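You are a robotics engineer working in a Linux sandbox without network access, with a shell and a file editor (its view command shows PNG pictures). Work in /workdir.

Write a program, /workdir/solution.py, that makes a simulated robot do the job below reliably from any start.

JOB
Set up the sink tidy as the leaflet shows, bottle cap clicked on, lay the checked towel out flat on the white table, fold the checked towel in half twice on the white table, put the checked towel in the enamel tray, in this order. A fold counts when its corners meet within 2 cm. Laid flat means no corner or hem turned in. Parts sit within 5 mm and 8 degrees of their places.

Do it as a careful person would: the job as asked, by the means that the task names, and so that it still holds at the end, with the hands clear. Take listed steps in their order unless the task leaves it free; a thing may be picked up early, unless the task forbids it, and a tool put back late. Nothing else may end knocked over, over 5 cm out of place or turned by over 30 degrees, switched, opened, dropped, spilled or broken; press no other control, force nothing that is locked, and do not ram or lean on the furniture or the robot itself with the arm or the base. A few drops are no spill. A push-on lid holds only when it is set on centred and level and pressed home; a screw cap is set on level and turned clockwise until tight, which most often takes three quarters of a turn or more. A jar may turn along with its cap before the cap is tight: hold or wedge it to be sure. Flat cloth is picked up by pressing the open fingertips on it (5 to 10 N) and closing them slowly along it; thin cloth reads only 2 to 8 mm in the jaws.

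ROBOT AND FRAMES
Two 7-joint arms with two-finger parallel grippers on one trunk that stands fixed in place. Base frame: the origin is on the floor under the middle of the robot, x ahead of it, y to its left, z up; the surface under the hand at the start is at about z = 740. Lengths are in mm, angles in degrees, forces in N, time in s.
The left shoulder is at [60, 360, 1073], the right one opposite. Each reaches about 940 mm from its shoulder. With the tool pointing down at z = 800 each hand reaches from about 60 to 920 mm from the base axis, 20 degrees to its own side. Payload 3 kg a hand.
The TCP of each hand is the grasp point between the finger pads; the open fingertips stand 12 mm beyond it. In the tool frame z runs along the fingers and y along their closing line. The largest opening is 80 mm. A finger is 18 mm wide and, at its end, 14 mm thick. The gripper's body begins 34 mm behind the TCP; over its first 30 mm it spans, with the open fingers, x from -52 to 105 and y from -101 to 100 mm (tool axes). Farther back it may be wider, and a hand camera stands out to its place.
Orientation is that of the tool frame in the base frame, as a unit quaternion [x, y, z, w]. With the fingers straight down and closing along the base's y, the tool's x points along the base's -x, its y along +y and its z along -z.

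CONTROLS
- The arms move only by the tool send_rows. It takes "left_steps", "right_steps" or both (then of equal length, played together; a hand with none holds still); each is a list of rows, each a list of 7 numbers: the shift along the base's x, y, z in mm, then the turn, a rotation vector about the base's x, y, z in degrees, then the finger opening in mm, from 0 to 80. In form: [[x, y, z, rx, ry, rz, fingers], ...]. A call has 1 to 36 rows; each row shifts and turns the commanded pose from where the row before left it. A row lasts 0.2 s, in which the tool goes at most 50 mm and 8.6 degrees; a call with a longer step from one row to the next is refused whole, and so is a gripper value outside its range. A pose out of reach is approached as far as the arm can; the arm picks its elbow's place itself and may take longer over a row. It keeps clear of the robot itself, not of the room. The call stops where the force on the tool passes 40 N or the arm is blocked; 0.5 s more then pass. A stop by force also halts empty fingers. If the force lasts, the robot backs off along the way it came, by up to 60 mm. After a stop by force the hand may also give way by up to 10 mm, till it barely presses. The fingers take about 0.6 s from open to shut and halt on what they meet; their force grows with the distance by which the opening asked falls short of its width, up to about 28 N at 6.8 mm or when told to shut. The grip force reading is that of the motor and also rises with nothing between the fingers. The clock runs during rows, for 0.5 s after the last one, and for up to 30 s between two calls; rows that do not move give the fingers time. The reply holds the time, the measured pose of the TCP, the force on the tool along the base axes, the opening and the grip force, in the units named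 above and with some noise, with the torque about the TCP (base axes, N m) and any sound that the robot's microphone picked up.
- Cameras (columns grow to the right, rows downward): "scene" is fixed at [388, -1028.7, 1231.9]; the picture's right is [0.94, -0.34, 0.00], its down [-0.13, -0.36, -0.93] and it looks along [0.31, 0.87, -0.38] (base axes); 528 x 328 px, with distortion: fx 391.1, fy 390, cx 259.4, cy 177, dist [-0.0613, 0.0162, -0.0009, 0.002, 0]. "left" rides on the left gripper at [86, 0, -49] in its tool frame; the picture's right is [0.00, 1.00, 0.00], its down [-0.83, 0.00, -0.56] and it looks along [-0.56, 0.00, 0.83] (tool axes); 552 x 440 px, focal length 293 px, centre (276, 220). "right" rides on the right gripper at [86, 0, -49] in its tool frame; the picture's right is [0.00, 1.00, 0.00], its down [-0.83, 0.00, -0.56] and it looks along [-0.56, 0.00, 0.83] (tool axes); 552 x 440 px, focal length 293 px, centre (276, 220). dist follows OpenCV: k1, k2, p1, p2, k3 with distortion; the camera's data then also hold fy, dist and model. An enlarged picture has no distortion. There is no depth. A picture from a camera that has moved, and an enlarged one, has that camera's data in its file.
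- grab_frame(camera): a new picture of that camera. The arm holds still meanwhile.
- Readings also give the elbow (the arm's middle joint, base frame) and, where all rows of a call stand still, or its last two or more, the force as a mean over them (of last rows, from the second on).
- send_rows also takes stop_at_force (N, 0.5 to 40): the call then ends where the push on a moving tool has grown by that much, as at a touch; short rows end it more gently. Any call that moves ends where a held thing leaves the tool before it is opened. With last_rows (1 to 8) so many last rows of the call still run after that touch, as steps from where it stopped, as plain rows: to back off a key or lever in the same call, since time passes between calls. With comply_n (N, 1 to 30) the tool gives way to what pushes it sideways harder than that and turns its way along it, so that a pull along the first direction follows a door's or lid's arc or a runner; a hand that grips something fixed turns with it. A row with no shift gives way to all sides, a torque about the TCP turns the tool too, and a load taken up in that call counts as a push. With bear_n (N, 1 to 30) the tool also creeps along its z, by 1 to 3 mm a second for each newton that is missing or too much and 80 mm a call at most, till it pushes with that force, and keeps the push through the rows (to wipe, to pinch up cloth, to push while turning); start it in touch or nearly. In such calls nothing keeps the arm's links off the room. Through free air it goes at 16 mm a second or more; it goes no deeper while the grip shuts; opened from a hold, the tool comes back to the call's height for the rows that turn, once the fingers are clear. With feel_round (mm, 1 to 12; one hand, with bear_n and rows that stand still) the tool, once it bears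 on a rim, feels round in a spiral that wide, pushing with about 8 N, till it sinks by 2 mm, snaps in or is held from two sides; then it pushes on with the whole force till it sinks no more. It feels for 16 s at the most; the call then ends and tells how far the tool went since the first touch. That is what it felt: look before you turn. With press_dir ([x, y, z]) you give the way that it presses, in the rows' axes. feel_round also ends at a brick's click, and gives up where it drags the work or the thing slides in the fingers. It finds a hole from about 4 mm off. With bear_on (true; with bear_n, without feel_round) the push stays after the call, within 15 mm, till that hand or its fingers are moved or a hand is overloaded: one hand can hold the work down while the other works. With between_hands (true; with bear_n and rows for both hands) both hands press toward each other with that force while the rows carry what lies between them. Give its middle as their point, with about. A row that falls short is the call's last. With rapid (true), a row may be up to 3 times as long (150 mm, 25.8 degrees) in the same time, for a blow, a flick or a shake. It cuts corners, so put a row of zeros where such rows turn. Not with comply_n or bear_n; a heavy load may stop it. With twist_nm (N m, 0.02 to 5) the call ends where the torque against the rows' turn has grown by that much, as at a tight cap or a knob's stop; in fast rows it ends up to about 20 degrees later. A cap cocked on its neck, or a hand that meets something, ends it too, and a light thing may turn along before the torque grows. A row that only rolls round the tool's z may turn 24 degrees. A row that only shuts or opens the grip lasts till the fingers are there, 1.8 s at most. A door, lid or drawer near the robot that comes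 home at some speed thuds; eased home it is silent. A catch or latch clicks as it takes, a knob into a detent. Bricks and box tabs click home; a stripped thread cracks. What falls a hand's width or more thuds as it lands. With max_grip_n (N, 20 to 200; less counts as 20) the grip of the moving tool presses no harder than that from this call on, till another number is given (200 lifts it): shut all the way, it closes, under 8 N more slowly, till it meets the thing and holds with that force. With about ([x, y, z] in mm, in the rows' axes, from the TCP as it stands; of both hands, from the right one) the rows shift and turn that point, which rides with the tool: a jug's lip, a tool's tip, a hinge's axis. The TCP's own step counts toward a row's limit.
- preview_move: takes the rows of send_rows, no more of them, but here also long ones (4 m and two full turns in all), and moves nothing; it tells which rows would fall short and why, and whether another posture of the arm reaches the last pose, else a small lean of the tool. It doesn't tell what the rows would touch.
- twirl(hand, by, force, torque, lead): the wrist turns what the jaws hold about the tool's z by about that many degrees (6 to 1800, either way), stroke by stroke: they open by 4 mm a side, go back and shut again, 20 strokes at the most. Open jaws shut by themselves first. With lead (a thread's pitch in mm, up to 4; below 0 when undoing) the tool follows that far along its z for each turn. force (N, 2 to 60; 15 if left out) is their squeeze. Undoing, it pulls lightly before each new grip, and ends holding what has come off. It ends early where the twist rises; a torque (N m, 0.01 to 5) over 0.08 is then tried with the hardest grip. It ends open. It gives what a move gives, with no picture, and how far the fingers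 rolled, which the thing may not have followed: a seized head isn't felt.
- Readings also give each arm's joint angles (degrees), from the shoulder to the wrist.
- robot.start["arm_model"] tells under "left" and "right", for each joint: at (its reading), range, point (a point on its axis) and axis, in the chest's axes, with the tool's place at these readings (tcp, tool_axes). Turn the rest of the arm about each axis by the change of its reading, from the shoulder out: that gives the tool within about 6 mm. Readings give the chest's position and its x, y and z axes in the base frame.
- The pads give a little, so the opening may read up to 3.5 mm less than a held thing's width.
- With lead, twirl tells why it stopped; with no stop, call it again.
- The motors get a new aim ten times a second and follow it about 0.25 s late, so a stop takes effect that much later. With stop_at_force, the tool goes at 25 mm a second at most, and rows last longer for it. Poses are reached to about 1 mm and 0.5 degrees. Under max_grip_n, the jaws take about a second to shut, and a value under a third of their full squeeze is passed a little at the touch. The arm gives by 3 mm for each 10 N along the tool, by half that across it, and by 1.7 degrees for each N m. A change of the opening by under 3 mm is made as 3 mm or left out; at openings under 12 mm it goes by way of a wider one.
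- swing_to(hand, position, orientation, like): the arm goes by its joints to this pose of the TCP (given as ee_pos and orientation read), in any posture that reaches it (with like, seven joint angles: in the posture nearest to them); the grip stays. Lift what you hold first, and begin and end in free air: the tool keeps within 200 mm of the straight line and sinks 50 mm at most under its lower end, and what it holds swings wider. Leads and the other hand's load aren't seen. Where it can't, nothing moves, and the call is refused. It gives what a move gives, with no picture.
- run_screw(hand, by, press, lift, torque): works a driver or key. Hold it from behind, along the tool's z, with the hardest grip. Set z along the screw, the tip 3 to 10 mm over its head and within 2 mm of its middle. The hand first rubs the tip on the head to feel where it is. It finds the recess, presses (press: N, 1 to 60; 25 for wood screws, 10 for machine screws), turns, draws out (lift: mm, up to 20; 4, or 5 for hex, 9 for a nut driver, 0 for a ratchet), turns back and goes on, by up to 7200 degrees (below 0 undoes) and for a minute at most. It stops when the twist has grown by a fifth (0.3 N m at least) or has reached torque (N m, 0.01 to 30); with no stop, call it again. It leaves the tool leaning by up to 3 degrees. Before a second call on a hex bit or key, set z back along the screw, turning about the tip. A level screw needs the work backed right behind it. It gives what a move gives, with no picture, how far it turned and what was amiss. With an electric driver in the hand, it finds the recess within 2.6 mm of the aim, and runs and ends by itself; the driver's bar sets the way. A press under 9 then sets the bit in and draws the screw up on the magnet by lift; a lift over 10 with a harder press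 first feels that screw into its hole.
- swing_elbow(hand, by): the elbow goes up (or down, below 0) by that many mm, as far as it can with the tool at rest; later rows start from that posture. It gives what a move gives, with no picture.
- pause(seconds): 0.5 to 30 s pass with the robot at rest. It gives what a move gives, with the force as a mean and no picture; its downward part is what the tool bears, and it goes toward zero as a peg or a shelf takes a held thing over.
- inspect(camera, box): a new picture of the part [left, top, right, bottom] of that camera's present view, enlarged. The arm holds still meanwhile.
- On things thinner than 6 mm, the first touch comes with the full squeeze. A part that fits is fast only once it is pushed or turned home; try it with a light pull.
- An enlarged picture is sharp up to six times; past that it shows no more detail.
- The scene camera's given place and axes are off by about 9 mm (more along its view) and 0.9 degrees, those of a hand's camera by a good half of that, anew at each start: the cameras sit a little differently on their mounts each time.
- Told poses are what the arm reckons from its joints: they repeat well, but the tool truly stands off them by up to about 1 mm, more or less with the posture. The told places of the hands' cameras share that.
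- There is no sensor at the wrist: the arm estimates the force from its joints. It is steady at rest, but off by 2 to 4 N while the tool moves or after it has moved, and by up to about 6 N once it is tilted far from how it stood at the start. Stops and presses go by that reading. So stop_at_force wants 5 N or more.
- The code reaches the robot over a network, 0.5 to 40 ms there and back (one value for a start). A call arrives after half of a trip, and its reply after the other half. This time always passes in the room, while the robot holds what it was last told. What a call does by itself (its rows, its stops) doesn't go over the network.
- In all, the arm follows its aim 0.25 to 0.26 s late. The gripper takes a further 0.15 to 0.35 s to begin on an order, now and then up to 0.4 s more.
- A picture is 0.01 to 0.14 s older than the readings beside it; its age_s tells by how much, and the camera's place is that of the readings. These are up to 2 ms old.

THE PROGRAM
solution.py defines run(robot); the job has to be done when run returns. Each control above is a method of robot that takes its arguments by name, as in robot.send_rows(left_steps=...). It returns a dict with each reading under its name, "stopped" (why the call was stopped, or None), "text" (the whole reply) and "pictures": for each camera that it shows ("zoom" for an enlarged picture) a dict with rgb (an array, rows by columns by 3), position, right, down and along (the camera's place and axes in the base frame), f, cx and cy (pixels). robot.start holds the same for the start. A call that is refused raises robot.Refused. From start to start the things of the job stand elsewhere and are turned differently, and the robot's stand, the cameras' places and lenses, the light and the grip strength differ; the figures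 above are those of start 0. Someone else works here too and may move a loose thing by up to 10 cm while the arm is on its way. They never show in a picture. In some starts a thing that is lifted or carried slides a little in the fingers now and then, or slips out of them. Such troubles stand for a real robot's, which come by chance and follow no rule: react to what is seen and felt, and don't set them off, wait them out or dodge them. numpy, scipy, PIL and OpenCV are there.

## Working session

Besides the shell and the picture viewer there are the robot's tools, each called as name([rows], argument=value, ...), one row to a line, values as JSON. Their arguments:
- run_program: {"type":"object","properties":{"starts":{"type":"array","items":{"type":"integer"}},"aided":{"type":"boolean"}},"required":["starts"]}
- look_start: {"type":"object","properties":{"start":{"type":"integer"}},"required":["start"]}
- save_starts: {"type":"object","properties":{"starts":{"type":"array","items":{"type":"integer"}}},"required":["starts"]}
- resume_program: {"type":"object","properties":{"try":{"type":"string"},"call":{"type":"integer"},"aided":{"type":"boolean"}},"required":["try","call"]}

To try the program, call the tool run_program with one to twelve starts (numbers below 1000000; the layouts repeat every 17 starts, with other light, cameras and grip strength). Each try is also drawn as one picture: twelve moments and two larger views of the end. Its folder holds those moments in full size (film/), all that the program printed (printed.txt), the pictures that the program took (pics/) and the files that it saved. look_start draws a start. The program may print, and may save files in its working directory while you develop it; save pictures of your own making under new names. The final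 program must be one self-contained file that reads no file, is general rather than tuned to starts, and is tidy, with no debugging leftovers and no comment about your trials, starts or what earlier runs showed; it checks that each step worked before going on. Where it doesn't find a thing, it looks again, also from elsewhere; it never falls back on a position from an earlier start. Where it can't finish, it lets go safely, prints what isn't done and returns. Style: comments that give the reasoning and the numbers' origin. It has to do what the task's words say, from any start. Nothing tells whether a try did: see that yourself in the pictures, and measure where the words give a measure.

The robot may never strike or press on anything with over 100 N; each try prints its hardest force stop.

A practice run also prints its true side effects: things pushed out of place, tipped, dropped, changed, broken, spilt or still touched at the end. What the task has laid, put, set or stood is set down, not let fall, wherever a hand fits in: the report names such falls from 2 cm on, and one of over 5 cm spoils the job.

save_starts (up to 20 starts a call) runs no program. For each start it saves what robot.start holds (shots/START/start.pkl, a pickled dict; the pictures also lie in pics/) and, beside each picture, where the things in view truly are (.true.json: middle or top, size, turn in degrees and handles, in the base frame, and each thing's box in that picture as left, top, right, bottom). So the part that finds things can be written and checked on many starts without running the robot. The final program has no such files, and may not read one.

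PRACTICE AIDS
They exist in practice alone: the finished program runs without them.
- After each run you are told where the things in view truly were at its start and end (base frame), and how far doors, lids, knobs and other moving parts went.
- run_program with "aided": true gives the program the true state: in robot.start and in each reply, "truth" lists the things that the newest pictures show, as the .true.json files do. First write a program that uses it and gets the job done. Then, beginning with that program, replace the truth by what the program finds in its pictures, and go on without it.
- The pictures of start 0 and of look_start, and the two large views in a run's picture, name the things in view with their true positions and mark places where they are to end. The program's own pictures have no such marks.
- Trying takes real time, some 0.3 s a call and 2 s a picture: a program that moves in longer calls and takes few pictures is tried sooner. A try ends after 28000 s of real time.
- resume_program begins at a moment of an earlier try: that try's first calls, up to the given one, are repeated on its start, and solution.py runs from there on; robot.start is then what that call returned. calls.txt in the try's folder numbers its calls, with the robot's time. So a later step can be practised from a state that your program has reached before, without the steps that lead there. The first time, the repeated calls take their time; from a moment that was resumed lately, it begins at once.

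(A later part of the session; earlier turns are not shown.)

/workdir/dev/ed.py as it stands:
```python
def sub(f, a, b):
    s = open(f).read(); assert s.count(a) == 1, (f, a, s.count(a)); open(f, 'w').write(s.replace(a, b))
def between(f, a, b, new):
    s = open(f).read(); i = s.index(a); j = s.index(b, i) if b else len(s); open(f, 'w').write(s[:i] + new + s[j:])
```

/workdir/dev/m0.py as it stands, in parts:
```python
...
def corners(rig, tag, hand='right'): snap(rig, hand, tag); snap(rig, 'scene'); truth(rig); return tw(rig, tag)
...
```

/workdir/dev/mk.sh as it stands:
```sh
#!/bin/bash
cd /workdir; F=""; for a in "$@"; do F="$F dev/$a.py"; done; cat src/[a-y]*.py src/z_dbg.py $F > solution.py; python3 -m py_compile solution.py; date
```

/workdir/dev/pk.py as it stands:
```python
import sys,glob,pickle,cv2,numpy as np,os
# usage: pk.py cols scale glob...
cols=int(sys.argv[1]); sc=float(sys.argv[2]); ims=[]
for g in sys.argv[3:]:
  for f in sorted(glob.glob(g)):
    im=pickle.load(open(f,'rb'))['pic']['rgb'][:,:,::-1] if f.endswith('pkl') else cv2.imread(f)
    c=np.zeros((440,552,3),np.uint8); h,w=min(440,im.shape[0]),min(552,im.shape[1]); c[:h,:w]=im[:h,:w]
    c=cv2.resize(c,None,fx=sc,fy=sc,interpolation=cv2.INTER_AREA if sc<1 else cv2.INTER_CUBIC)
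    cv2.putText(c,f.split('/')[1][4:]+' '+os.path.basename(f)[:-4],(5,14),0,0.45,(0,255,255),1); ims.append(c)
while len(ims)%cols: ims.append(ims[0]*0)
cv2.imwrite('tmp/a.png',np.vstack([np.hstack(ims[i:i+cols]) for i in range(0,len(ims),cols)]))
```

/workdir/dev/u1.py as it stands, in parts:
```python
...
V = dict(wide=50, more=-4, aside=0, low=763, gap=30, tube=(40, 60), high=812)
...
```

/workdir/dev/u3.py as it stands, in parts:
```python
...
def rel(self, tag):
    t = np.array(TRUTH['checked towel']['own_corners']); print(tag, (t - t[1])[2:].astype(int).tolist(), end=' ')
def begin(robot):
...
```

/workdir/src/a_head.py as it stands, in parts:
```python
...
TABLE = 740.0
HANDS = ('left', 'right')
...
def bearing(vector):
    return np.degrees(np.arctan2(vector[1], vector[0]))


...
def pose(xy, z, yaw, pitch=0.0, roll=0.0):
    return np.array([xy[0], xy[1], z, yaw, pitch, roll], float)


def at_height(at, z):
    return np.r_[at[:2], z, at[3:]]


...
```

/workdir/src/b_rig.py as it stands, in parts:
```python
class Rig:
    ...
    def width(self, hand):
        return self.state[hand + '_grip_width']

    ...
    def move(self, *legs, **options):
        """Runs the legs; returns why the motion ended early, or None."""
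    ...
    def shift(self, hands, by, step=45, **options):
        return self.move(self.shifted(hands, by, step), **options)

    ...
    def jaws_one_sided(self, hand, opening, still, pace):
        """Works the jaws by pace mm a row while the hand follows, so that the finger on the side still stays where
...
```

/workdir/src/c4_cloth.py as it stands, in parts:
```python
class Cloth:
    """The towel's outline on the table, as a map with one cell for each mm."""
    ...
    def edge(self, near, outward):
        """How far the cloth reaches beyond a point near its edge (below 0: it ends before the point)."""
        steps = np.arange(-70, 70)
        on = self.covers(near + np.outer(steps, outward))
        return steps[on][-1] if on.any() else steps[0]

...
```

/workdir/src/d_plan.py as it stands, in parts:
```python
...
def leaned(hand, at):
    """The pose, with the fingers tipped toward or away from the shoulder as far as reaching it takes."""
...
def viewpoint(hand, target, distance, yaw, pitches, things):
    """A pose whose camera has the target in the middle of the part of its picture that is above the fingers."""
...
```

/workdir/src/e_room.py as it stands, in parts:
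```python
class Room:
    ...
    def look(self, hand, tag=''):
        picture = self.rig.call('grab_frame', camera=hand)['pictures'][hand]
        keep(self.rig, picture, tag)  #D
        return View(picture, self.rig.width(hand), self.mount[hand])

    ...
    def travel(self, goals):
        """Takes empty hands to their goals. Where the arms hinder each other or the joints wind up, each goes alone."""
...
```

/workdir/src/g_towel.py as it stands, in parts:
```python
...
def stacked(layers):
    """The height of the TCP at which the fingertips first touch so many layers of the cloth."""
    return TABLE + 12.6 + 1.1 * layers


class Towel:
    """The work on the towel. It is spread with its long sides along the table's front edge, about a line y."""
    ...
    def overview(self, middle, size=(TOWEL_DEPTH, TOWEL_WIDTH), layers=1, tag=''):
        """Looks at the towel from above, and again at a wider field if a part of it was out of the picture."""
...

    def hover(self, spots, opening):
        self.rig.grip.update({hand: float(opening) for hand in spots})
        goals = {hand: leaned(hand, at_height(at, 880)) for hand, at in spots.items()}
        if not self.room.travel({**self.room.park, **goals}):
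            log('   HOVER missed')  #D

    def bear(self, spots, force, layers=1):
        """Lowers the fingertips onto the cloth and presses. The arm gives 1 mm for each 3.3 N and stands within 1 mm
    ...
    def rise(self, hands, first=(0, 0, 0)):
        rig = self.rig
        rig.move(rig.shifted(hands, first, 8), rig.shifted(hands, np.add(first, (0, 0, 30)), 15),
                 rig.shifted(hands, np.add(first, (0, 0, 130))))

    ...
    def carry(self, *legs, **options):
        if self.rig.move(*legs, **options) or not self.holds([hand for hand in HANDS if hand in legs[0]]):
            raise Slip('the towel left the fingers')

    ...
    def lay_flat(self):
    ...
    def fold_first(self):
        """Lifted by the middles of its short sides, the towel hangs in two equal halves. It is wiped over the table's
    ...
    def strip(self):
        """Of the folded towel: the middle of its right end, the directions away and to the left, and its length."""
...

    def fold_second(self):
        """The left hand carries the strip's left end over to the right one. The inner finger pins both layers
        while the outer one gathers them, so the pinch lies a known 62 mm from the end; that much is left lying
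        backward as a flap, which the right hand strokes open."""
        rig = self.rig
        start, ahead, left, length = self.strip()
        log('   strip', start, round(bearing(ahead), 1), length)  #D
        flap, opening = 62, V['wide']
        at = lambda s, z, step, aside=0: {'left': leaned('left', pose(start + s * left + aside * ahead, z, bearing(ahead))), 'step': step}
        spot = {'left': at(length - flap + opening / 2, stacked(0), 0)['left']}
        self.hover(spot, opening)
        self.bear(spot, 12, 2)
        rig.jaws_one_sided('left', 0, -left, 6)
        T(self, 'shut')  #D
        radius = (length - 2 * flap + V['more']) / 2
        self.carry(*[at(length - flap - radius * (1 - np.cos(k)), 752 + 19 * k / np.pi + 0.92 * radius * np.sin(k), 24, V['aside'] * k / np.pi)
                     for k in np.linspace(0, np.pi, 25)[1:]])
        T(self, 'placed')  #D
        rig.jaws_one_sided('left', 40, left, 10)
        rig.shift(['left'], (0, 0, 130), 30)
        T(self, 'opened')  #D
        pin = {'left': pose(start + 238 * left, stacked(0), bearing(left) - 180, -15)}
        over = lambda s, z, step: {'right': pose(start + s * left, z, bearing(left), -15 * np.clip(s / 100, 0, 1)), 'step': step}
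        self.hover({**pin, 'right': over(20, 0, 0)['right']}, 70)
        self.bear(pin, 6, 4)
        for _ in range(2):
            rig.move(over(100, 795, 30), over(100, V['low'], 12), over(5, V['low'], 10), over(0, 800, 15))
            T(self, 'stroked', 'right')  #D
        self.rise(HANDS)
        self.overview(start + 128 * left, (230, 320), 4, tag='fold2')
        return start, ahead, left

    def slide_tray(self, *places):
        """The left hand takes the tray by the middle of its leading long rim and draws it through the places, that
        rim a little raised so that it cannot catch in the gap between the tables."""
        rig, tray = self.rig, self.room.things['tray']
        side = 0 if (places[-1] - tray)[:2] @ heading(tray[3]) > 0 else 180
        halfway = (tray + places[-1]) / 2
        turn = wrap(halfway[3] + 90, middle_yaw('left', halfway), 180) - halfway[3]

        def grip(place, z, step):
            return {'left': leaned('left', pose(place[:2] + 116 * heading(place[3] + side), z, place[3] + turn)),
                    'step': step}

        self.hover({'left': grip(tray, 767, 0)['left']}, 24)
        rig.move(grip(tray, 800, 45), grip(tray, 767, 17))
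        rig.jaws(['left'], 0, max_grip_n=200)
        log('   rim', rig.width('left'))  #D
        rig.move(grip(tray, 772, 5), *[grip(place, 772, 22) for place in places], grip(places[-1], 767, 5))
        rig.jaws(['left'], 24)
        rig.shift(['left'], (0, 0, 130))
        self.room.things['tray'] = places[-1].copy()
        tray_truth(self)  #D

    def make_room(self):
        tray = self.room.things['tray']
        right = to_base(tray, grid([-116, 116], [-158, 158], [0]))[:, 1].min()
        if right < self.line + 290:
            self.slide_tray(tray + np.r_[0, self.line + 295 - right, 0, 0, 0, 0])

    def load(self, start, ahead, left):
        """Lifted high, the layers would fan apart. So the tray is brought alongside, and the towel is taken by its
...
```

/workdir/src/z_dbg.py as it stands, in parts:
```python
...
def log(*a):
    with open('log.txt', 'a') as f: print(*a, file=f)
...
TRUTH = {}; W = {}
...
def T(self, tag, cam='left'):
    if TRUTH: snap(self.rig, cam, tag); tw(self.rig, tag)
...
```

View /workdir/tmp/a.png

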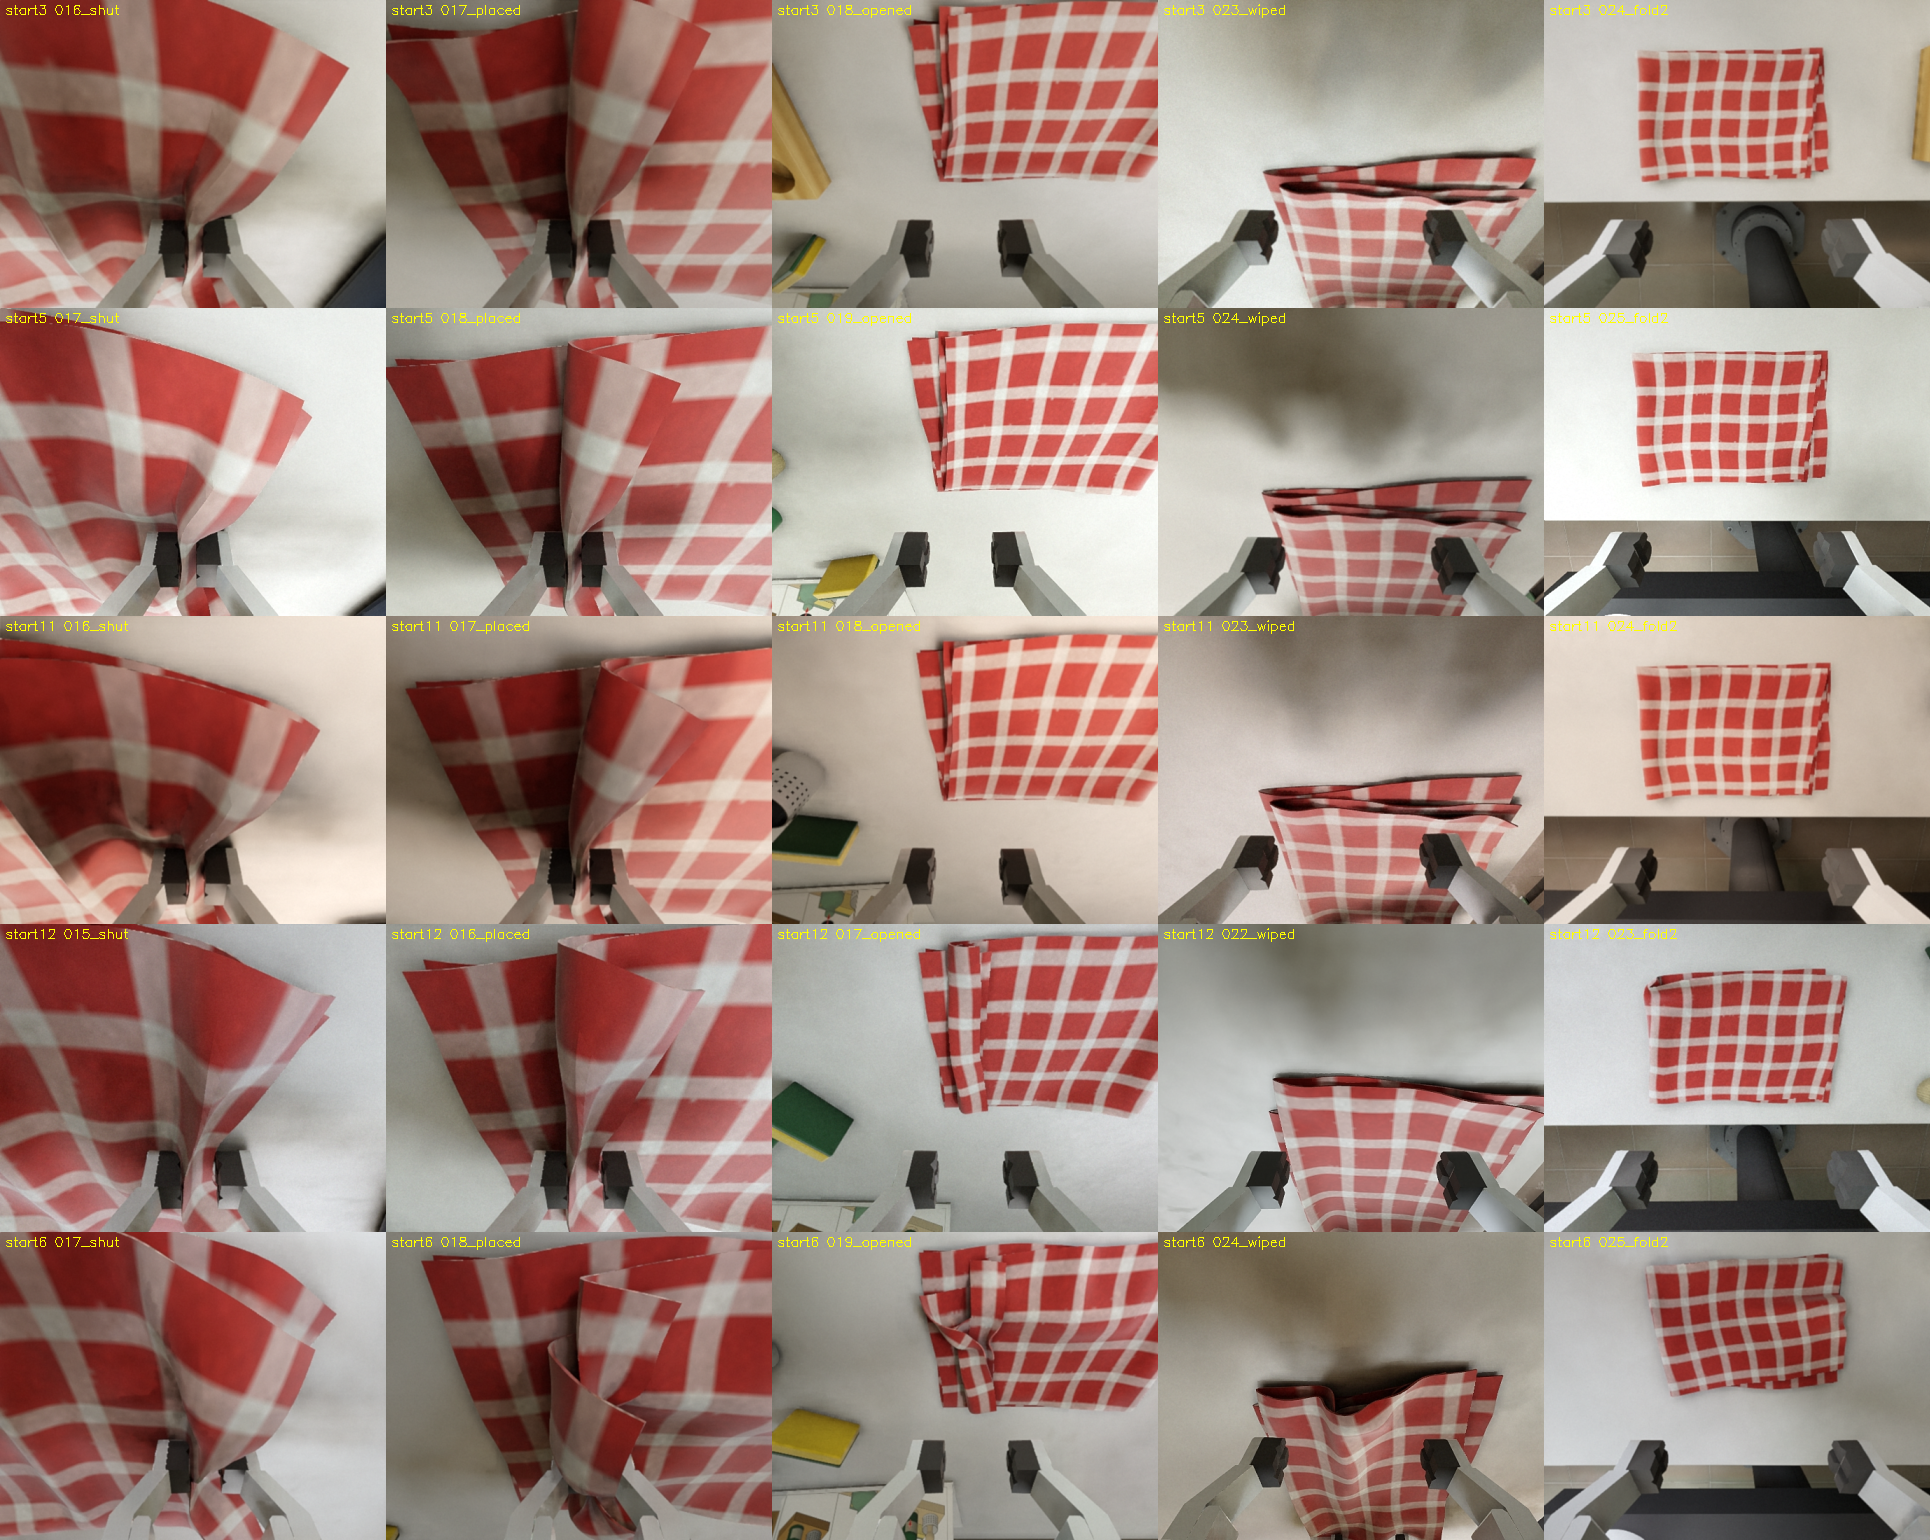

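```bash
cd /workdir && for r in runs/047_start*; do echo "$(basename $r) $(tail -1 $r/printed.txt | cut -c1-150) | $(grep -B1 'towel shut' $r/log.txt | head -1)"; done | sort -k2,2; for r in runs/04[89]_start*; do echo "$(basename $r) $(grep '^h' $r/printed.txt | cut -c1-50) | $(grep -B1 'towel shut' $r/log.txt | head -1)"; done; python3 dev/pk.py 6 0.58 $(for s in 2 4 7 9 13 16; do echo "runs/047_start$s/*_shut.pkl"; done) $(for s in 2 4 7 9 13 16; do echo "runs/047_start$s/*_placed.pkl"; done) $(for s in 2 4 7 9 13 16; do echo "runs/047_start$s/*_opened.pkl"; done)
```

```text
047_start13 40 -8 sw0 m2 [10.4, 3.4] opened [[4, 66, -1], [39, 55, 22]]  [[-1, -26, 0], [34, -34, 0]]  [[-3, -26, 0], [33, -34, 0]]  [[-6, -25, 0], [31, -34, 0]]  |    bear 10 [[4.3], [7.0], [9.8]] [749.1]
047_start16 40 -8 sw1 m2 [8.6, 8.4] opened [[9, -9, 16], [34, -39, 0]]  [[9, -13, 16], [32, -41, 0]]  [[8, -18, 15], [30, -42, 0]]  [[9, -17, 16], [31, -42, 0]] f |    bear 10 [[8.0]] [751.3]
047_start2 40 -8 sw0 m1 [8.6, 6.2] opened [[32, 58, 5], [14, -26, 10]]  [[13, -23, 14], [8, -27, 4]]  [[12, -23, 12], [8, -27, 4]]  [[11, -24, 4], [8, -27, 0]] f |    bear 10 [[6.3], [8.9]] [750.2]
047_start4 40 -8 sw1 m1 [8.8, 6.3] opened [[4, 64, 8], [19, 42, 11]]  [[-9, -34, 3], [-10, -39, 2]]  [[-9, -36, 2], [-10, -39, 0]]  [[-9, -36, 2], [-10, -39, 0]] |    bear 10 [[6.0], [8.6]] [750.2]
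047_start7 40 -8 sw0 m1 [5.9, 5.7] opened [[6, 43, 38], [-4, 25, 39]]  [[-2, -10, 8], [-3, -19, 5]]  [[-1, -14, 6], [-2, -19, 4]]  [[0, -13, 7], [-2, -19, 5]] fo |    bear 10 [[13.0]] [751.3]
047_start9 40 -8 sw1 m2 [8.1, 5.3] opened [[3, -27, 2], [-8, -32, 0]]  [[3, -29, 2], [-9, -33, 0]]  [[2, -29, 2], [-8, -32, 0]]  [[1, -28, 2], [-9, -32, 0]] fold |    bear 10 [[10.5]] [751.3]
047_start1 50 -8 sw0 m1 [7.2, 6.5] opened [[10, 45, 21], [9, 22, 25]]  [[9, -12, 13], [11, -24, 8]]  [[9, -13, 11], [11, -24, 6]]  [[9, -13, 11], [11, -24, 6]] f |    bear 10 [[2.6], [5.3], [7.4], [10.3]] [748.0]
047_start12 50 -8 sw0 m2 [6.8, 6.6] opened [[2, 89, 7], [-3, 72, 9]]  [[-7, -2, 11], [-9, -10, 5]]  [[-9, -2, 10], [-10, -11, 5]]  [[-9, -2, 10], [-10, -10, 5]] f |    bear 10 [[3.3], [6.5], [9.2]] [749.1]
047_start15 50 -8 sw1 m2 [5.7, 3.2] opened [[4, -9, 7], [4, -21, 8]]  [[4, -9, 5], [4, -21, 5]]  [[4, -10, 5], [4, -22, 4]]  [[4, -9, 5], [4, -21, 4]] fold2 22 [[ |    bear 10 [[8.3]] [751.3]
047_start3 50 -8 sw1 m1 [5.4, 4.1] opened [[6, -15, 4], [11, -33, 4]]  [[5, -20, 4], [11, -33, 5]]  [[6, -26, 3], [11, -34, 2]]  [[7, -26, 3], [11, -35, 2]] fold |    bear 10 [[8.6]] [751.3]
047_start6 50 -8 sw0 m1 [3.4, 3.4] opened [[9, 103, 17], [20, 74, 12]]  [[3, 38, 14], [18, -25, 10]]  [[-2, -21, 2], [17, -26, 6]]  [[-4, -20, 0], [15, -26, 4]]  |    bear 10 [[5.7], [8.9]] [750.2]
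047_start8 50 -8 sw1 m2 [3.5, 3.3] opened [[8, 55, 7], [-2, 27, 29]]  [[3, 50, 7], [4, -6, 33]]  [[5, 52, 7], [5, -9, 34]]  [[15, 64, 7], [4, -31, 9]] fold2 96 [ |    bear 10 [[16.5]] [751.3]
048_start0 h0 [10.6, 2.7] opened [[-32, 251, -3], [9, 19, 2]] |    bear 10 [[6.6], [10.1]] [750.2]
048_start1  | 
048_start10 h150 [13.4, 13.4] opened [[5, 70, 15], [-2, 55, 23 |    bear 10 [[3.9], [6.2], [8.7]] [749.1]
048_start11 h90 [2.3, 2.3] opened [[32, 222, 10], [65, 129, 9] |    bear 10 [[3.2], [6.4], [9.2]] [749.1]
048_start13 h0 [10.4, 4.2] opened [[12, 89, 9], [-3, 74, 7]]   |    bear 10 [[5.0], [7.4], [10.1]] [749.1]
048_start14 h150 [5.0, 4.0] opened [[-23, 44, 4], [-23, 25, 2] |    bear 10 [[6.1], [8.9]] [750.2]
048_start16 h90 [12.0, 4.6] opened [[-14, 86, 13], [-8, 66, 32 |    bear 10 [[15.6]] [751.3]
048_start2 h90 [9.0, 3.9] opened [[0, 79, 12], [-2, 52, 34]]  |    bear 10 [[4.7], [7.5]] [750.2]
048_start4 h0 [12.9, 3.5] opened [[12, 90, 7], [2, 78, 8]]  [ |    bear 10 [[18.5]] [751.3]
048_start5 h150 [3.7, 2.2] opened [[35, 280, 5], [55, 3, 6]]  |    bear 10 [[7.1], [10.3]] [750.2]
048_start6 h90 [4.4, 4.4] opened [[-2, 31, 12], [0, 12, 4]]   |    bear 10 [[5.5], [8.1]] [750.2]
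048_start9 h0 [3.4, 3.4] opened [[29, 94, 5], [1, 40, 24]]  [ |    bear 10 [[10.7]] [751.3]
049_start0 h150 [12.5, 4.9] opened [[5, 64, 13], [2, 34, 36]] |    bear 10 [[14.2]] [751.3]
049_start1 h125 [4.6, 4.6] opened [[6, 6, 6], [-7, 1, 7]]  [[ |    bear 10 [[3.2], [6.1], [8.4]] [749.1]
049_start11 h125 [7.6, 7.2] opened [[-2, 30, 18], [-7, 21, 11] |    bear 10 [[4.0], [7.0], [9.6]] [749.1]
049_start12 h150 [15.2, 15.1] opened [[2, 54, 12], [-2, 44, 21 |    bear 10 [[6.4], [9.0]] [750.2]
049_start14 h125 [6.5, 5.3] opened [[-1, 25, 9], [-2, 8, 12]]  |    bear 10 [[6.4], [9.5]] [750.2]
049_start15 h150 [3.5, 3.8] opened [[5, 66, 7], [1, 13, 29]]   |    bear 10 [[11.2]] [751.3]
049_start16 h125 [5.5, 3.1] opened [[-16, 14, 16], [-19, -14,  |    bear 10 [[7.4], [10.2]] [750.2]
049_start3 h150 [7.4, 6.8] opened [[-1, 29, 12], [-7, 23, 12] |    bear 10 [[12.7]] [751.3]
049_start5 h125 [7.8, 7.0] opened [[0, 30, 14], [-5, 23, 5]]  |    bear 10 [[7.7]] [751.3]
049_start6 h150 [14.2, 4.4] opened [[9, 71, 5], [33, -4, 19]] |    bear 10 [[6.0], [8.6]] [750.2]
049_start7 h125 [15.4, 15.4] opened [[3, 63, 9], [0, 52, 22]] |    bear 10 [[10.6]] [751.3]
049_start8 h150 [11.8, 3.5] opened [[-4, 20, 8], [-6, 5, 10]] |    bear 10 [[16.2]] [751.3]
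```

View /workdir/tmp/a.png

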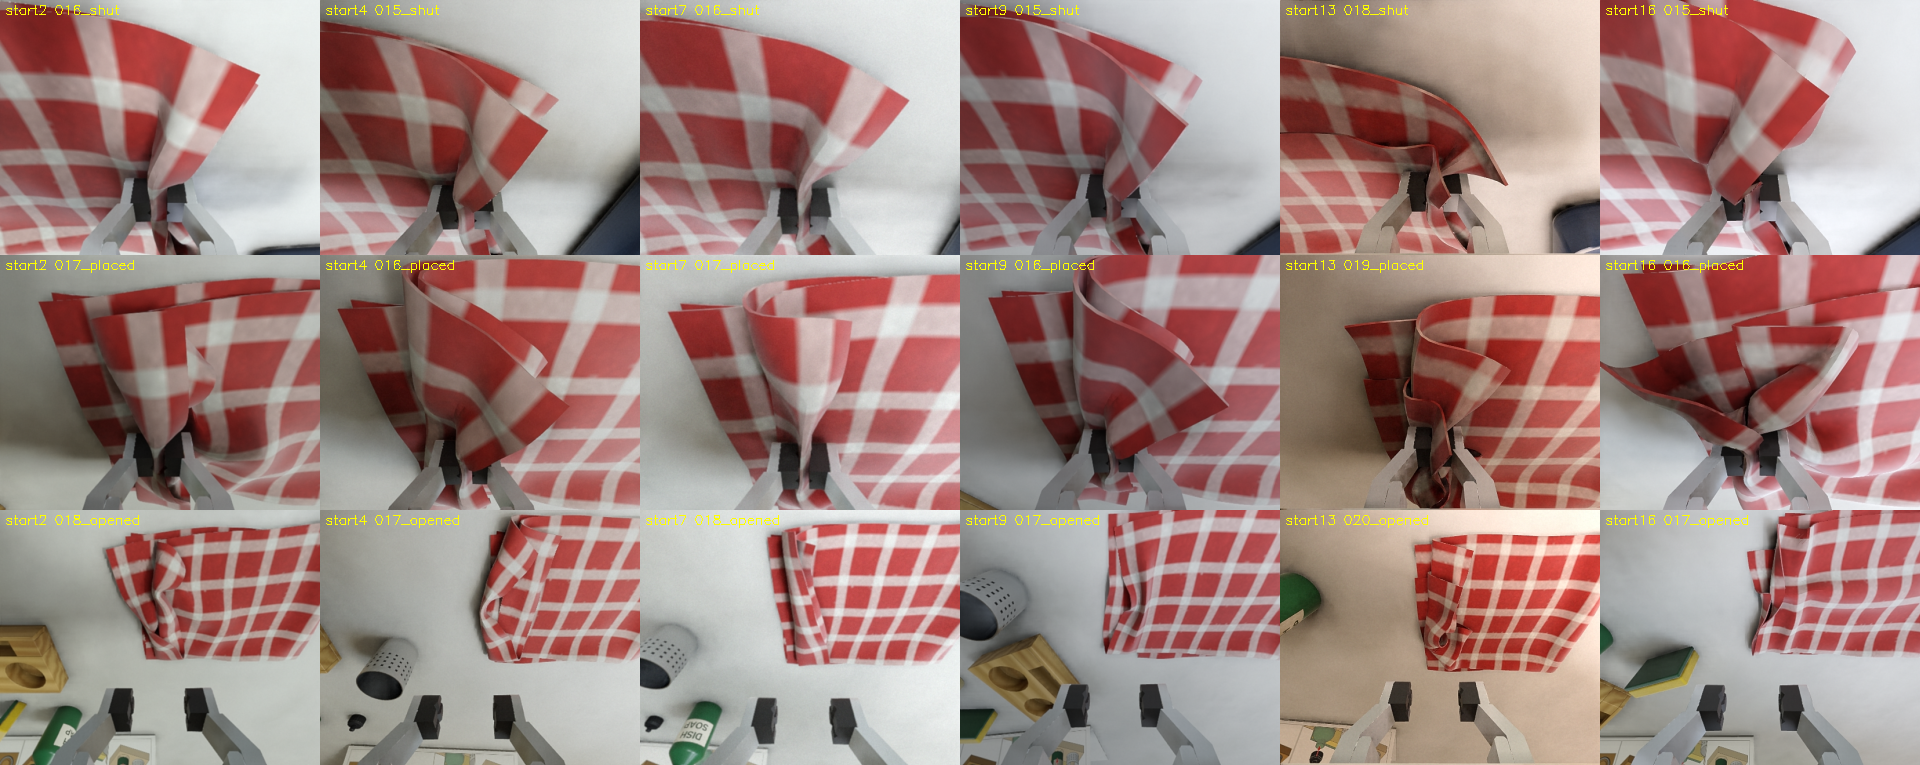

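```bash
cd /workdir && sed -n '/^def fold1/,/^def regrip/p' dev/k4.py | cut -c1-260; sed -n '/^def towel/,/^def run/p' dev/k4.py | cut -c1-260; sed -n '/^def towel/,/^def run/p' dev/h3.py | cut -c1-200 | tail -42; for r in runs/02[56]_start*; do echo $r $(tr '\n' ' ' < $r/printed.txt | sed 's/.*FOLD1/FOLD1/' | cut -c1-330); done
```

```text
def fold1(rig, c, front, near, yc, V):
    l, r = (c.corner(1, 1) + c.corner(-1, 1)) / 2, (c.corner(1, -1) + c.corner(-1, -1)) / 2
    v = unit(l - r); a = bearing(v); l, r = c.spot_along(l, v, 50), c.spot_along(r, -v, 50)
    half = np.linalg.norm(l - r) / 2; m = (l + r) / 2
    z = take(rig, {'left': pose(l, 870, a - 180), 'right': pose(r, 870, a)}, 50, 9, 'middle1', 1, m)
    row = lambda x, z, step: pair(np.array([x, yc]), z, half, 90, step)
    rig.move(pair(m, 830, half, a, 15), pair(m, 950, half, a, 20), row(front - 25, 950, 20))
    rig.move(row(front - 25, 880, 15), row(front + 80, 850, 15), row(near + 125, 790, 15), row(near + 165, 768, 8))
    to_z(rig, z, 12); rig.jaws(HANDS, [24]); rig.shift(HANDS, (18, 0, 4), 8); up(rig, HANDS)
def lay(rig, edge, hem, way, floor, top, tag):
    """wipes the hanging towel over an edge (a point, at height top) and lays it along way, the hems ending hem mm beyond the edge"""
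    h = 'left'; b = bearing(way) - 90
    at = lambda s, z, step: {h: leaned(h, pose(edge + s * way, z, b)), 'step': step}
    rig.move(at(-30, top + 280, 20)); rig.unwind(h); peek(rig, 'hang' + tag, b)
    rig.move(at(-30, top + 205, 15), at(90, top + 160, 15), at(hem + 190, floor + 55, 15), at(hem + 230, floor + 32, 8))
    rig.jaws([h], [30]); rig.shift([h], (*(V['push'] * way), 4), 8); up(rig, [h])
def fold2(rig, c, t, front, y, V):
    t = t[:, :2]; o = np.argsort(t[:, 1]); src, dst = t[o[:2]].mean(0), t[o[2:]].mean(0)
    v = unit(dst - src); u = np.array([v[1], -v[0]]); p = (src + dst) / 2 + 86 * u
    e = c.edge(p - 80 * u, -u), c.edge(p + 80 * u, u); log('   edges', e)
    n = p - (80 + e[0] - V['inset']) * u + V['off'][0] * v; f = n + 136 * unit(p + 68 * u + V['off'][1] * v - n)
    m, a, half = (n + f) / 2, bearing(f - n), 68
    duo = lambda xy, z, turn, step: pair(xy, z, half, turn, step, 0, -15)
    G = duo(m, 870, a, 0); del G['step']
    z = take(rig, G, V['wide'], V['f2'], 'middle2', 2, m); snap(rig, 'right', 'pinch2')
    top = np.array([front - 30, y])
    rig.move(duo(m, 830, a, 15), duo(m, 1020, a, 20)); rig.move(*[duo(m + s * (top - m), 1020, a + s * (90 - a), 20) for s in np.linspace(0, 1, 13)[1:]])
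    peek(rig, 'hang2', -90)
    at = lambda s, z, step: duo(np.array([front + s, y]), z, 90, step)
    rig.move(at(-30, 945, 15), at(90, 900, 15), at(45 + 190, 795, 15), at(45 + 230, 772, 8))
    rig.jaws(HANDS, [30]); rig.shift(HANDS, (40, 0, 4), 8); up(rig, HANDS)
def drag(rig, c, end, way, inset, wide=5):
    G = {h: leaned(h, pose(c.spot_along(c.corner(end, side) - inset * end * c.ahead, side * c.left, 20, 16), 750, 0 if end > 0 else -side * 90)) for h, side in SIDES}
    approach(rig, G, 0); bear(rig, G, 4)
    rig.move({**{h: rig.aim[h] + np.r_[way * end * c.ahead + side * wide * c.left, 0, 0, 0, 0] for h, side in SIDES}, 'step': 10})
    up(rig, HANDS)
def flat(t): T = TRUTH['checked towel']; return np.abs(np.array(sides(t)) - [511, 353, 511, 351]).max() < 7 and T['top_z'] < 751
def regrip(rig, c, kind):
def towel(rig):
    front = TRUTH['white table']['top'][0] - 365; near = np.clip(380, front + 35, front + 60)
    left = max([rect(W['tidy'], (156, 110), W['tidy'][3])[:, 1].max()] + [W[k][1] + 30 for k in SEAT])
    yc = max(left + 345, 100)
    home = W['tray'].copy()
    rig.go('left', pose((480, 420), 1080, 0))
    views = orbit(rig, 'right', W['tidy'][:3] + [0, 0, 32], 240, 4, ''); fit('tidy', W['tidy'], views, others('tidy'), (0, 1, 3), (16, 9, 4, 2.5, 2, 2), MOUNT['right'])
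    rig.go('right', pose((480, -380), 1060, 45))
    right = rect(home, (235, 320), home[3])[:, 1].min(); need = yc + 290 - right
    if need > 0: slide(rig, home[:2] + [0, need])
    c, t = overview(rig, np.array(TRUTH['checked towel']['corners']).mean(0)[:2], 'pleated')
    mid = np.array([near + 177, yc])
    if draw_near(rig, c): c, t = overview(rig, c.middle - [60, 0], 'pleated')
    for k in range(2):
        spread(rig, c, 1, near + 354 + (0 if V['roll'] else 25), yc, V, front)
        c, t = overview(rig, mid, 'pass'); print('pass', state(c), sides(t), end='; ')
        for j in range(2):
            if flat(t): break
            hem = min(c.corner(-1, 1)[0], c.corner(-1, -1)[0]); way = hem - front + 60
            drag(rig, c, -1, way, 85); c, t = overview(rig, c.middle - [way, 0], 'near'); print('near', int(way), state(c), sides(t), end='; ')
            smooth(rig, c, 1, near + 354 - (c.corner(1, 1) + c.corner(1, -1))[0] / 2, 8); c, t = overview(rig, mid, 'far'); print('far', state(c), sides(t), end='; ')
        if flat(t): break
    if c.area < 170000: return
    fold1(rig, c, front, near + 15, yc, V)
    c, t = overview(rig, np.array([near + 100, yc]), 'fold1', 3); print('\nFOLD1', (t[1] - t[0])[:2].astype(int), (t[2] - t[3])[:2].astype(int), state(c))
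    if c.area < 70000 or c.size[1] < 480: return
    y = max(min(right - 150, 200), left + 150)
    fold2(rig, c, t, front, y, V)
    c, t = overview(rig, np.array([front + 175, y]), 'fold2', 6, 360); print('FOLD2', V['wide'], V['off'], spread4(t), rel(t, -90), state(c))
    if spread4(t) > 70: return
    rig.go('right', pose((480, -380), 1060, 45))
    if need > 0: slide(rig, home[:2])
    turned = regrip(rig, c, V['regrip']); print('regrip', V['regrip'], rig.width('left'), end=' ')
    h = 'left'; rig.move({h: np.r_[rig.aim[h][:2] - 110 * c.ahead, 960, rig.aim[h][3], 0, 0], 'step': 18}, {h: np.r_[rig.aim[h][:2] - 150 * c.ahead, 1046, rig.aim[h][3], 0, 0], 'step': 18})
    t = W['tray']; way = heading(t[3] + 90)
    lay(rig, t[:2] - 158 * way, 25, way, TABLE + 4, TABLE + 26, '3')
    rig.go(h, viewpoint(h, t[:3], 340, 0, (20, 12, 4), {})); c = Cloth(see(rig, h, 'loaded'), 8); b = t[3]; t = tw(rig, 'loaded'); print('LOADED', spread4(t), rel(t, b), state(c))
ORDER = [1, 4, 7, 12, 13, 15, 0, 9, 6]
V = dict(inset=18, off=(0, 0), f2=14, regrip=(60, 76, 0, 10), push=40)
def run(robot):
        if skew > 6:
            p = t[0, :2] + 30 * v; t0 = t
            jog(rig, 'right', p - c.edge(p, -u) * u, u, skew - 2, V['overlap'], V['jf']); c, t = look('jog1'); print('  jog', V['overlap'], V['jf'], offs(t), 'bottom', (t - t0)[2:, :2].ravel().astype(
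        near_o, far_o = (t[3] - t[0])[:2] @ v, (t[2] - t[1])[:2] @ v
        if max(near_o, far_o) > 9:
            p = t[1, :2] - 35 * u if far_o > near_o else t[0, :2] + 35 * u; t0 = t
            jog(rig, 'right', p - c.edge(p, -v) * v, v, max(near_o, far_o) - 3, V['overlap'], V['jf']); c, t = look('jog2'); print('  hem', offs(t), 'bottom', (t - t0)[2:, :2].ravel().astype(int), end
    print()
    l, r = (c.corner(1, 1) + c.corner(-1, 1)) / 2, (t[0] + t[1])[:2] / 2
    v = unit(l - r); u = heading(bearing(v) - 90); l, r = l + V['off'][0] * u, r + V['off'][1] * u; v = unit(l - r); a = bearing(v)
    l = c.spot_along(l, v, 80, 20); r = c.spot_along(r, -v, 80, 16)
    half = np.linalg.norm(l - r) / 2; m = (l + r) / 2
    z = take(rig, {'left': pose(l, 870, a - 180), 'right': pose(r, 870, a)}, 80, V['f2'], 'middle2', 2, m)
    last = np.array([max(front + 110, 500), max(left + 220, 40)]); v = heading(180); R = V['roll']; low = max(775, 748 + 101 * np.sin(np.radians(R)) - 34 * np.cos(np.radians(R)))
    row = lambda s, z, step, roll=-R: pair(last + s * v, z, half, 90, step, roll)
    rig.move(pair(m, 830, half, a, 15), pair(m, 950, half, a, 20), row(-200, 950, 18, 0)); snap(rig, 'scene', 'hang2'); t = tw(rig, 'hang2'); print('hang', rel(t, 90), t[:, 2] - t[:, 2].min(), end=' '
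    rig.go('left', row(-200, 950, 18)['left']) if 0 else rig.move(row(-200, 950, 18))
    rig.move(row(-195, 900, 12), row(-150, 875, 12), row(-75, low + 20, 13), row(-30, low, 8)); snap(rig, 'scene', 'laid2'); t = tw(rig, 'laid2'); print('laid', rel(t, 90), end=' ')
    if R < 25: release(rig, z, 'push', v)
    else: rig.jaws(HANDS, [30]); rig.shift(HANDS, (*(55 * v), 6), 8); rig.move(row(40, 950, 30, 0))
    c, t = overview(rig, last - 70 * v, 'fold2', 6, 340); print('FOLD2', R, V['off'], spread4(t), rel(t, 90), state(c))
    if spread4(t) > 45: return
    rig.go('right', pose((480, -380), 1060, 45))
    h = 'left'; b = home[3] + 90; w = heading(b + 90); goal = home[:2] - 225 * w; goal[0] = max(goal[0], front + 160)
    G = {h: pose(c.middle, 870, c.turn)}; approach(rig, G, 80); bear(rig, G, 6, 4)
    rig.go(h, pose(c.middle + [25, 0], rig.aim[h][2], b - 90), 4); rig.go(h, pose(goal, rig.aim[h][2], b - 90), 14); up(rig, [h])
    c, t = overview(rig, goal, 'turned', 6, 340); print('turned', spread4(t), rel(t, b), end=' ')
    rig.go('right', pose((480, -380), 1060, 45))
    if need > 0: slide(rig, home[:2])
    u = heading(c.turn); w = heading(c.turn + 90); p = c.middle + 86 * w; p = p + c.edge(p, w) * w
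    pin = V['pin']; G = {h: pose(p - pin * w + 30 * w, 870, c.turn, 0, 4)}
    approach(rig, G, 60); z = bear(rig, G, 8, 4); see(rig, h, 'pinned')
    steps = [[*(-3 * w), 0, 0, 0, 0, 60.0 - 6 * k] for k in range(1, 11)]
    rig.call('send_rows', left_steps=[[float(x) for x in r] for r in steps] + [[0.0] * 7] * 3); rig.aim[h][:2] -= 30 * w; rig.grip[h] = 0
    rig.shift([h], (0, 0, 45), 10); see(rig, h, 'regrip'); print('regrip', pin, rig.width(h), spread4(tw(rig, 'regrip')), end=' ')
    t = W['tray']; b = t[3] + 90; v = heading(b + 90)
    rig.move({h: pose(t[:2] - 117 * v, 815, b), 'step': 12}, {h: pose(t[:2] + 55 * v, 810, b), 'step': 12}, {h: pose(t[:2] + 80 * v, 776, b), 'step': 8})
    snap(rig, 'scene', 'hang3'); rig.jaws([h], [36]); up(rig, [h])
    rig.go(h, viewpoint(h, t[:3], 340, 0, (20, 12, 4), {})); c = Cloth(see(rig, h, 'loaded'), 8); t = tw(rig, 'loaded'); print('LOADED', spread4(t), rel(t, b), state(c))
TIDYX = [501, 646, 609, 547, 568, 578, 513, 502, 617, 607, 581, 556, 569, 422, 651, 461, 671]
ORDER = [1, 4, 7, 12, 13, 15, 0, 3, 6, 8, 9, 11, 16, 2, 5, 10, 14]
def run(robot):
runs/025_start1 pass 12 44 0 0.18 z826 a29 n35 [174, 51, 179, 66] 3 -10; drag 0.18 z816 a29 n30 [172, 33, 195, 81];
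runs/025_start12 pass 6 70 25 0.31 z792 a49 n46 [276, 147, 294, 312] 18 -37; drag 0.33 z790 a55 n46 [293, 150, 311, 315];
runs/025_start13 pass 12 44 0 0.22 z810 a38 n39 [417, 92, 415, 46] 10 69; drag 0.24 z802 a41 n37 [434, 77, 422, 50];
runs/025_start15 pass 12 44 40 0.32 z783 a52 n53 [431, 139, 446, 99] 16 -22; drag 0.35 z792 a59 n56 [459, 142, 452, 139];
runs/025_start4 pass 12 44 40 0.38 z787 a64 n54 [322, 276, 343, 300] 21 -33; drag 0.4 z790 a65 n51 [321, 277, 367, 304];
runs/025_start7 pass 22 70 0 0.26 z794 a39 n39 [341, 71, 437, 39] 14 56; drag 0.29 z784 a43 n46 [367, 69, 445, 34];
runs/026_start0 pass 0.99 z760 a176 n139 [507, 332, 497, 344] 96 13; pass 0.91 z763 a156 n116 [508, 295, 509, 270] 76 8; drag 0.9 z751 a156 n113 [501, 284, 507, 275];
runs/026_start1 near 80 2.5 miss corner; pass 0.93 z766 a165 n132 [509, 339, 449, 260] 90 16; pass 0.91 z762 a153 n112 [494, 298, 514, 283] 74 12; drag 0.91 z756 a156 n115 [499, 309, 513, 284];
runs/026_start12 pass 0.99 z751 a176 n140 [510, 348, 503, 343] 96 -7; miss corner; pass 0.86 z762 a155 n119 [501, 277, 505, 258] 74 16; drag 0.89 z756 a155 n111 [504, 279, 508, 251];
runs/026_start13 pass 0.94 z761 a169 n133 [472, 340, 505, 339] 92 9; miss corner; pass 0.88 z764 a157 n118 [499, 253, 513, 274] 72 15; drag 0.88 z757 a158 n118 [507, 256, 514, 278];
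runs/026_start15 near 55 4.3 pass 0.99 z756 a177 n139 [515, 343, 496, 347] 95 -6; miss corner; pass 0.9 z760 a156 n114 [498, 299, 508, 289] 75 11; drag 0.91 z756 a156 n113 [501, 295, 511, 287];
runs/026_start4 pass 0.98 z758 a175 n140 [510, 347, 496, 345] 95 -6; pass 0.9 z775 a155 n113 [489, 307, 515, 285] 77 11; drag 0.91 z760 a156 n115 [503, 305, 514, 284];
runs/026_start7 pass 0.98 z772 a172 n137 [513, 350, 496, 319] 93 -2; miss corner; pass 0.9 z759 a155 n113 [502, 281, 511, 260] 75 23; drag 0.9 z756 a155 n113 [504, 282, 512, 251];
runs/026_start9 pass 0.95 z771 a169 n135 [509, 343, 504, 313] 93 11; miss corner; pass 0.89 z767 a152 n108 [500, 276, 510, 274] 73 14; drag 0.91 z756 a154 n110 [506, 285, 513, 275];
```

```bash
cd /workdir && cat > /tmp/e.py <<'EOF'
exec(open('dev/ed.py').read())
f='src/g_towel.py'
sub(f,"""    def hover(self, spots, opening):
        self.rig.grip.update({hand: float(opening) for hand in spots})
        goals = {hand: leaned(hand, at_height(at, 880)) for hand, at in spots.items()}
        if not self.room.travel({**self.room.park, **goals}):""","""    def hover(self, spots, opening, **waiting):
        self.rig.grip.update({hand: float(opening) for hand in spots})
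        goals = {hand: leaned(hand, at_height(at, 880)) for hand, at in spots.items()}
        if not self.room.travel({**self.room.park, **waiting, **goals}):""")
between(f,"    def fold_second(self):","    def slide_tray",'''    def fold_second(self):
        """The left hand carries the strip's left end over to the right one. The inner finger pins both layers while
        the outer one gathers them. How much that takes in varies, so the strip is first drawn taut: what its right
        end then lags behind the hand is slack that the pinch has missed."""
        rig, room = self.rig, self.room
        start, ahead, left, length = self.strip()
        log('   strip', start, round(bearing(ahead), 1), length)  #D
        flap, draw, lane = 50, 36, -8

        def at(s, z, step, aside=lane):
            return {'left': leaned('left', pose(start + s * left + aside * ahead, z, bearing(ahead))), 'step': step}

        def right_end():
            cloth = Cloth(room.look('right', 'end'), 4)
            return np.array([np.mean([cloth.edge(start + 15 * left + a * ahead, -left) for a in (-50, -25, 0, 25, 50)]),
                             np.mean([cloth.edge(start + s * left - 88 * ahead, -ahead) for s in (55, 65, 75)])])

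        spot = {'left': at(length - flap / 2 + 4, stacked(0), 0)['left'] - np.r_[np.zeros(5), 2]}
        watch = viewpoint('right', np.r_[start + 30 * left, TABLE], 330, bearing(left), (0, 12, -12), room.things)
        self.hover(spot, flap + 8, right=watch)
        before = right_end()
        self.bear(spot, 10)
        rig.jaws_one_sided('left', 0, -left, 6)
        w = [rig.width('left')]; T(self, 'shut')  #D
        first = length - flap + draw
        self.carry(at(length - flap + 4, 766, 7), at(first, 766, 8))
        moved, aside = before - right_end()
        w.append(rig.width('left'))  #D
        room.travel({'right': room.park['right']})
        last = moved + flap - (draw - moved) + V['more']
        # The fold rolls along under a hand that is this high; lower, it drags the strip, higher, it leaves slack.
        top = V['plateau']
        way = [(first - 4, 0.3 * top, 15), (first - 0.2 * top, 0.7 * top, 20), (first - 0.6 * top, top, 24),
               (last + 150, top, 24), (last + 20, 32, 20), (last, 16, 10)]
        self.carry(*[at(s, 752 + up, step, lane + (aside + V['aside']) * (first - s) / (first - last)) for s, up, step in way])
        T(self, 'placed'); w.append(rig.width('left'))  #D
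        rig.jaws_one_sided('left', 30, left, 10)
        rig.shift(['left'], (0, 0, 130), 30)
        T(self, 'opened'); rel(self, f"\\nh{top} {w} slack {draw - moved:.0f} aside {aside:.0f} opened")  #D
        start = start + moved * left + aside * ahead
        self.stroke(start, ahead, left)
        self.overview(start + 128 * left, (230, 320), 4, tag='fold2')
        return start, ahead, left

    def stroke(self, start, ahead, left):
        """The gathered end may be left lying backward. While the left hand pins the fold, the right one brushes it
        over with fingers just above the cloth, and then wipes toward the corners."""
        rig = self.rig

        def over(s, aside, z, step):  # tipped outward, the hands can come within 138 mm of each other
            return {'right': pose(start + s * left + aside * ahead, z, bearing(left), -15 * np.clip(s / 100, 0, 1)),
                    'step': step}

        pin = {'left': pose(start + 232 * left, stacked(0), bearing(left) - 180, -15)}
        self.hover({**pin, 'right': over(20, 0, 0, 0)['right']}, 70)
        self.bear(pin, 10, 4)
        for first, last, z in ((0, 0, 760), (20, 35, 760), (-20, -35, 760), (5, -35, 757.5)):
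            rig.move(over(100, first, 795, 30), over(100, first, 766, 15), over(100, first, z, 5),
                     over(0, last, z, 10), over(-8, last, 800, 15))
            T(self, 'stroked', 'right'); rel(self, '')  #D
        self.rise(HANDS)

''')
EOF
python3 /tmp/e.py
cat > dev/u4.py <<'EOF'
def run(robot):
    room, s = begin(robot); k = ORDER.index(s)
    V.update(plateau=140, more=1, high=806, gap=55, aside=-1, tube=(28, 40)); log(V)
    try:
        towel = Towel(room); home = room.things['tray'].copy(); log('line', towel.line, 'front', room.front)
        towel.make_room()
        towel.overview(np.array(TRUTH['checked towel']['corners']).mean(0)[:2], (420, 330), tag='pleated')
        towel.lay_flat()
        towel.fold_first()
        s = towel.fold_second()
        towel.load(*s)
    except GiveUp as e: print('GAVE UP', e)
ORDER = [0, 2, 3, 4, 5, 6, 9, 10, 11, 12, 13, 16]
EOF
dev/mk.sh u1 u3 u4
```

```text
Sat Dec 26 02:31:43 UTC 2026
```

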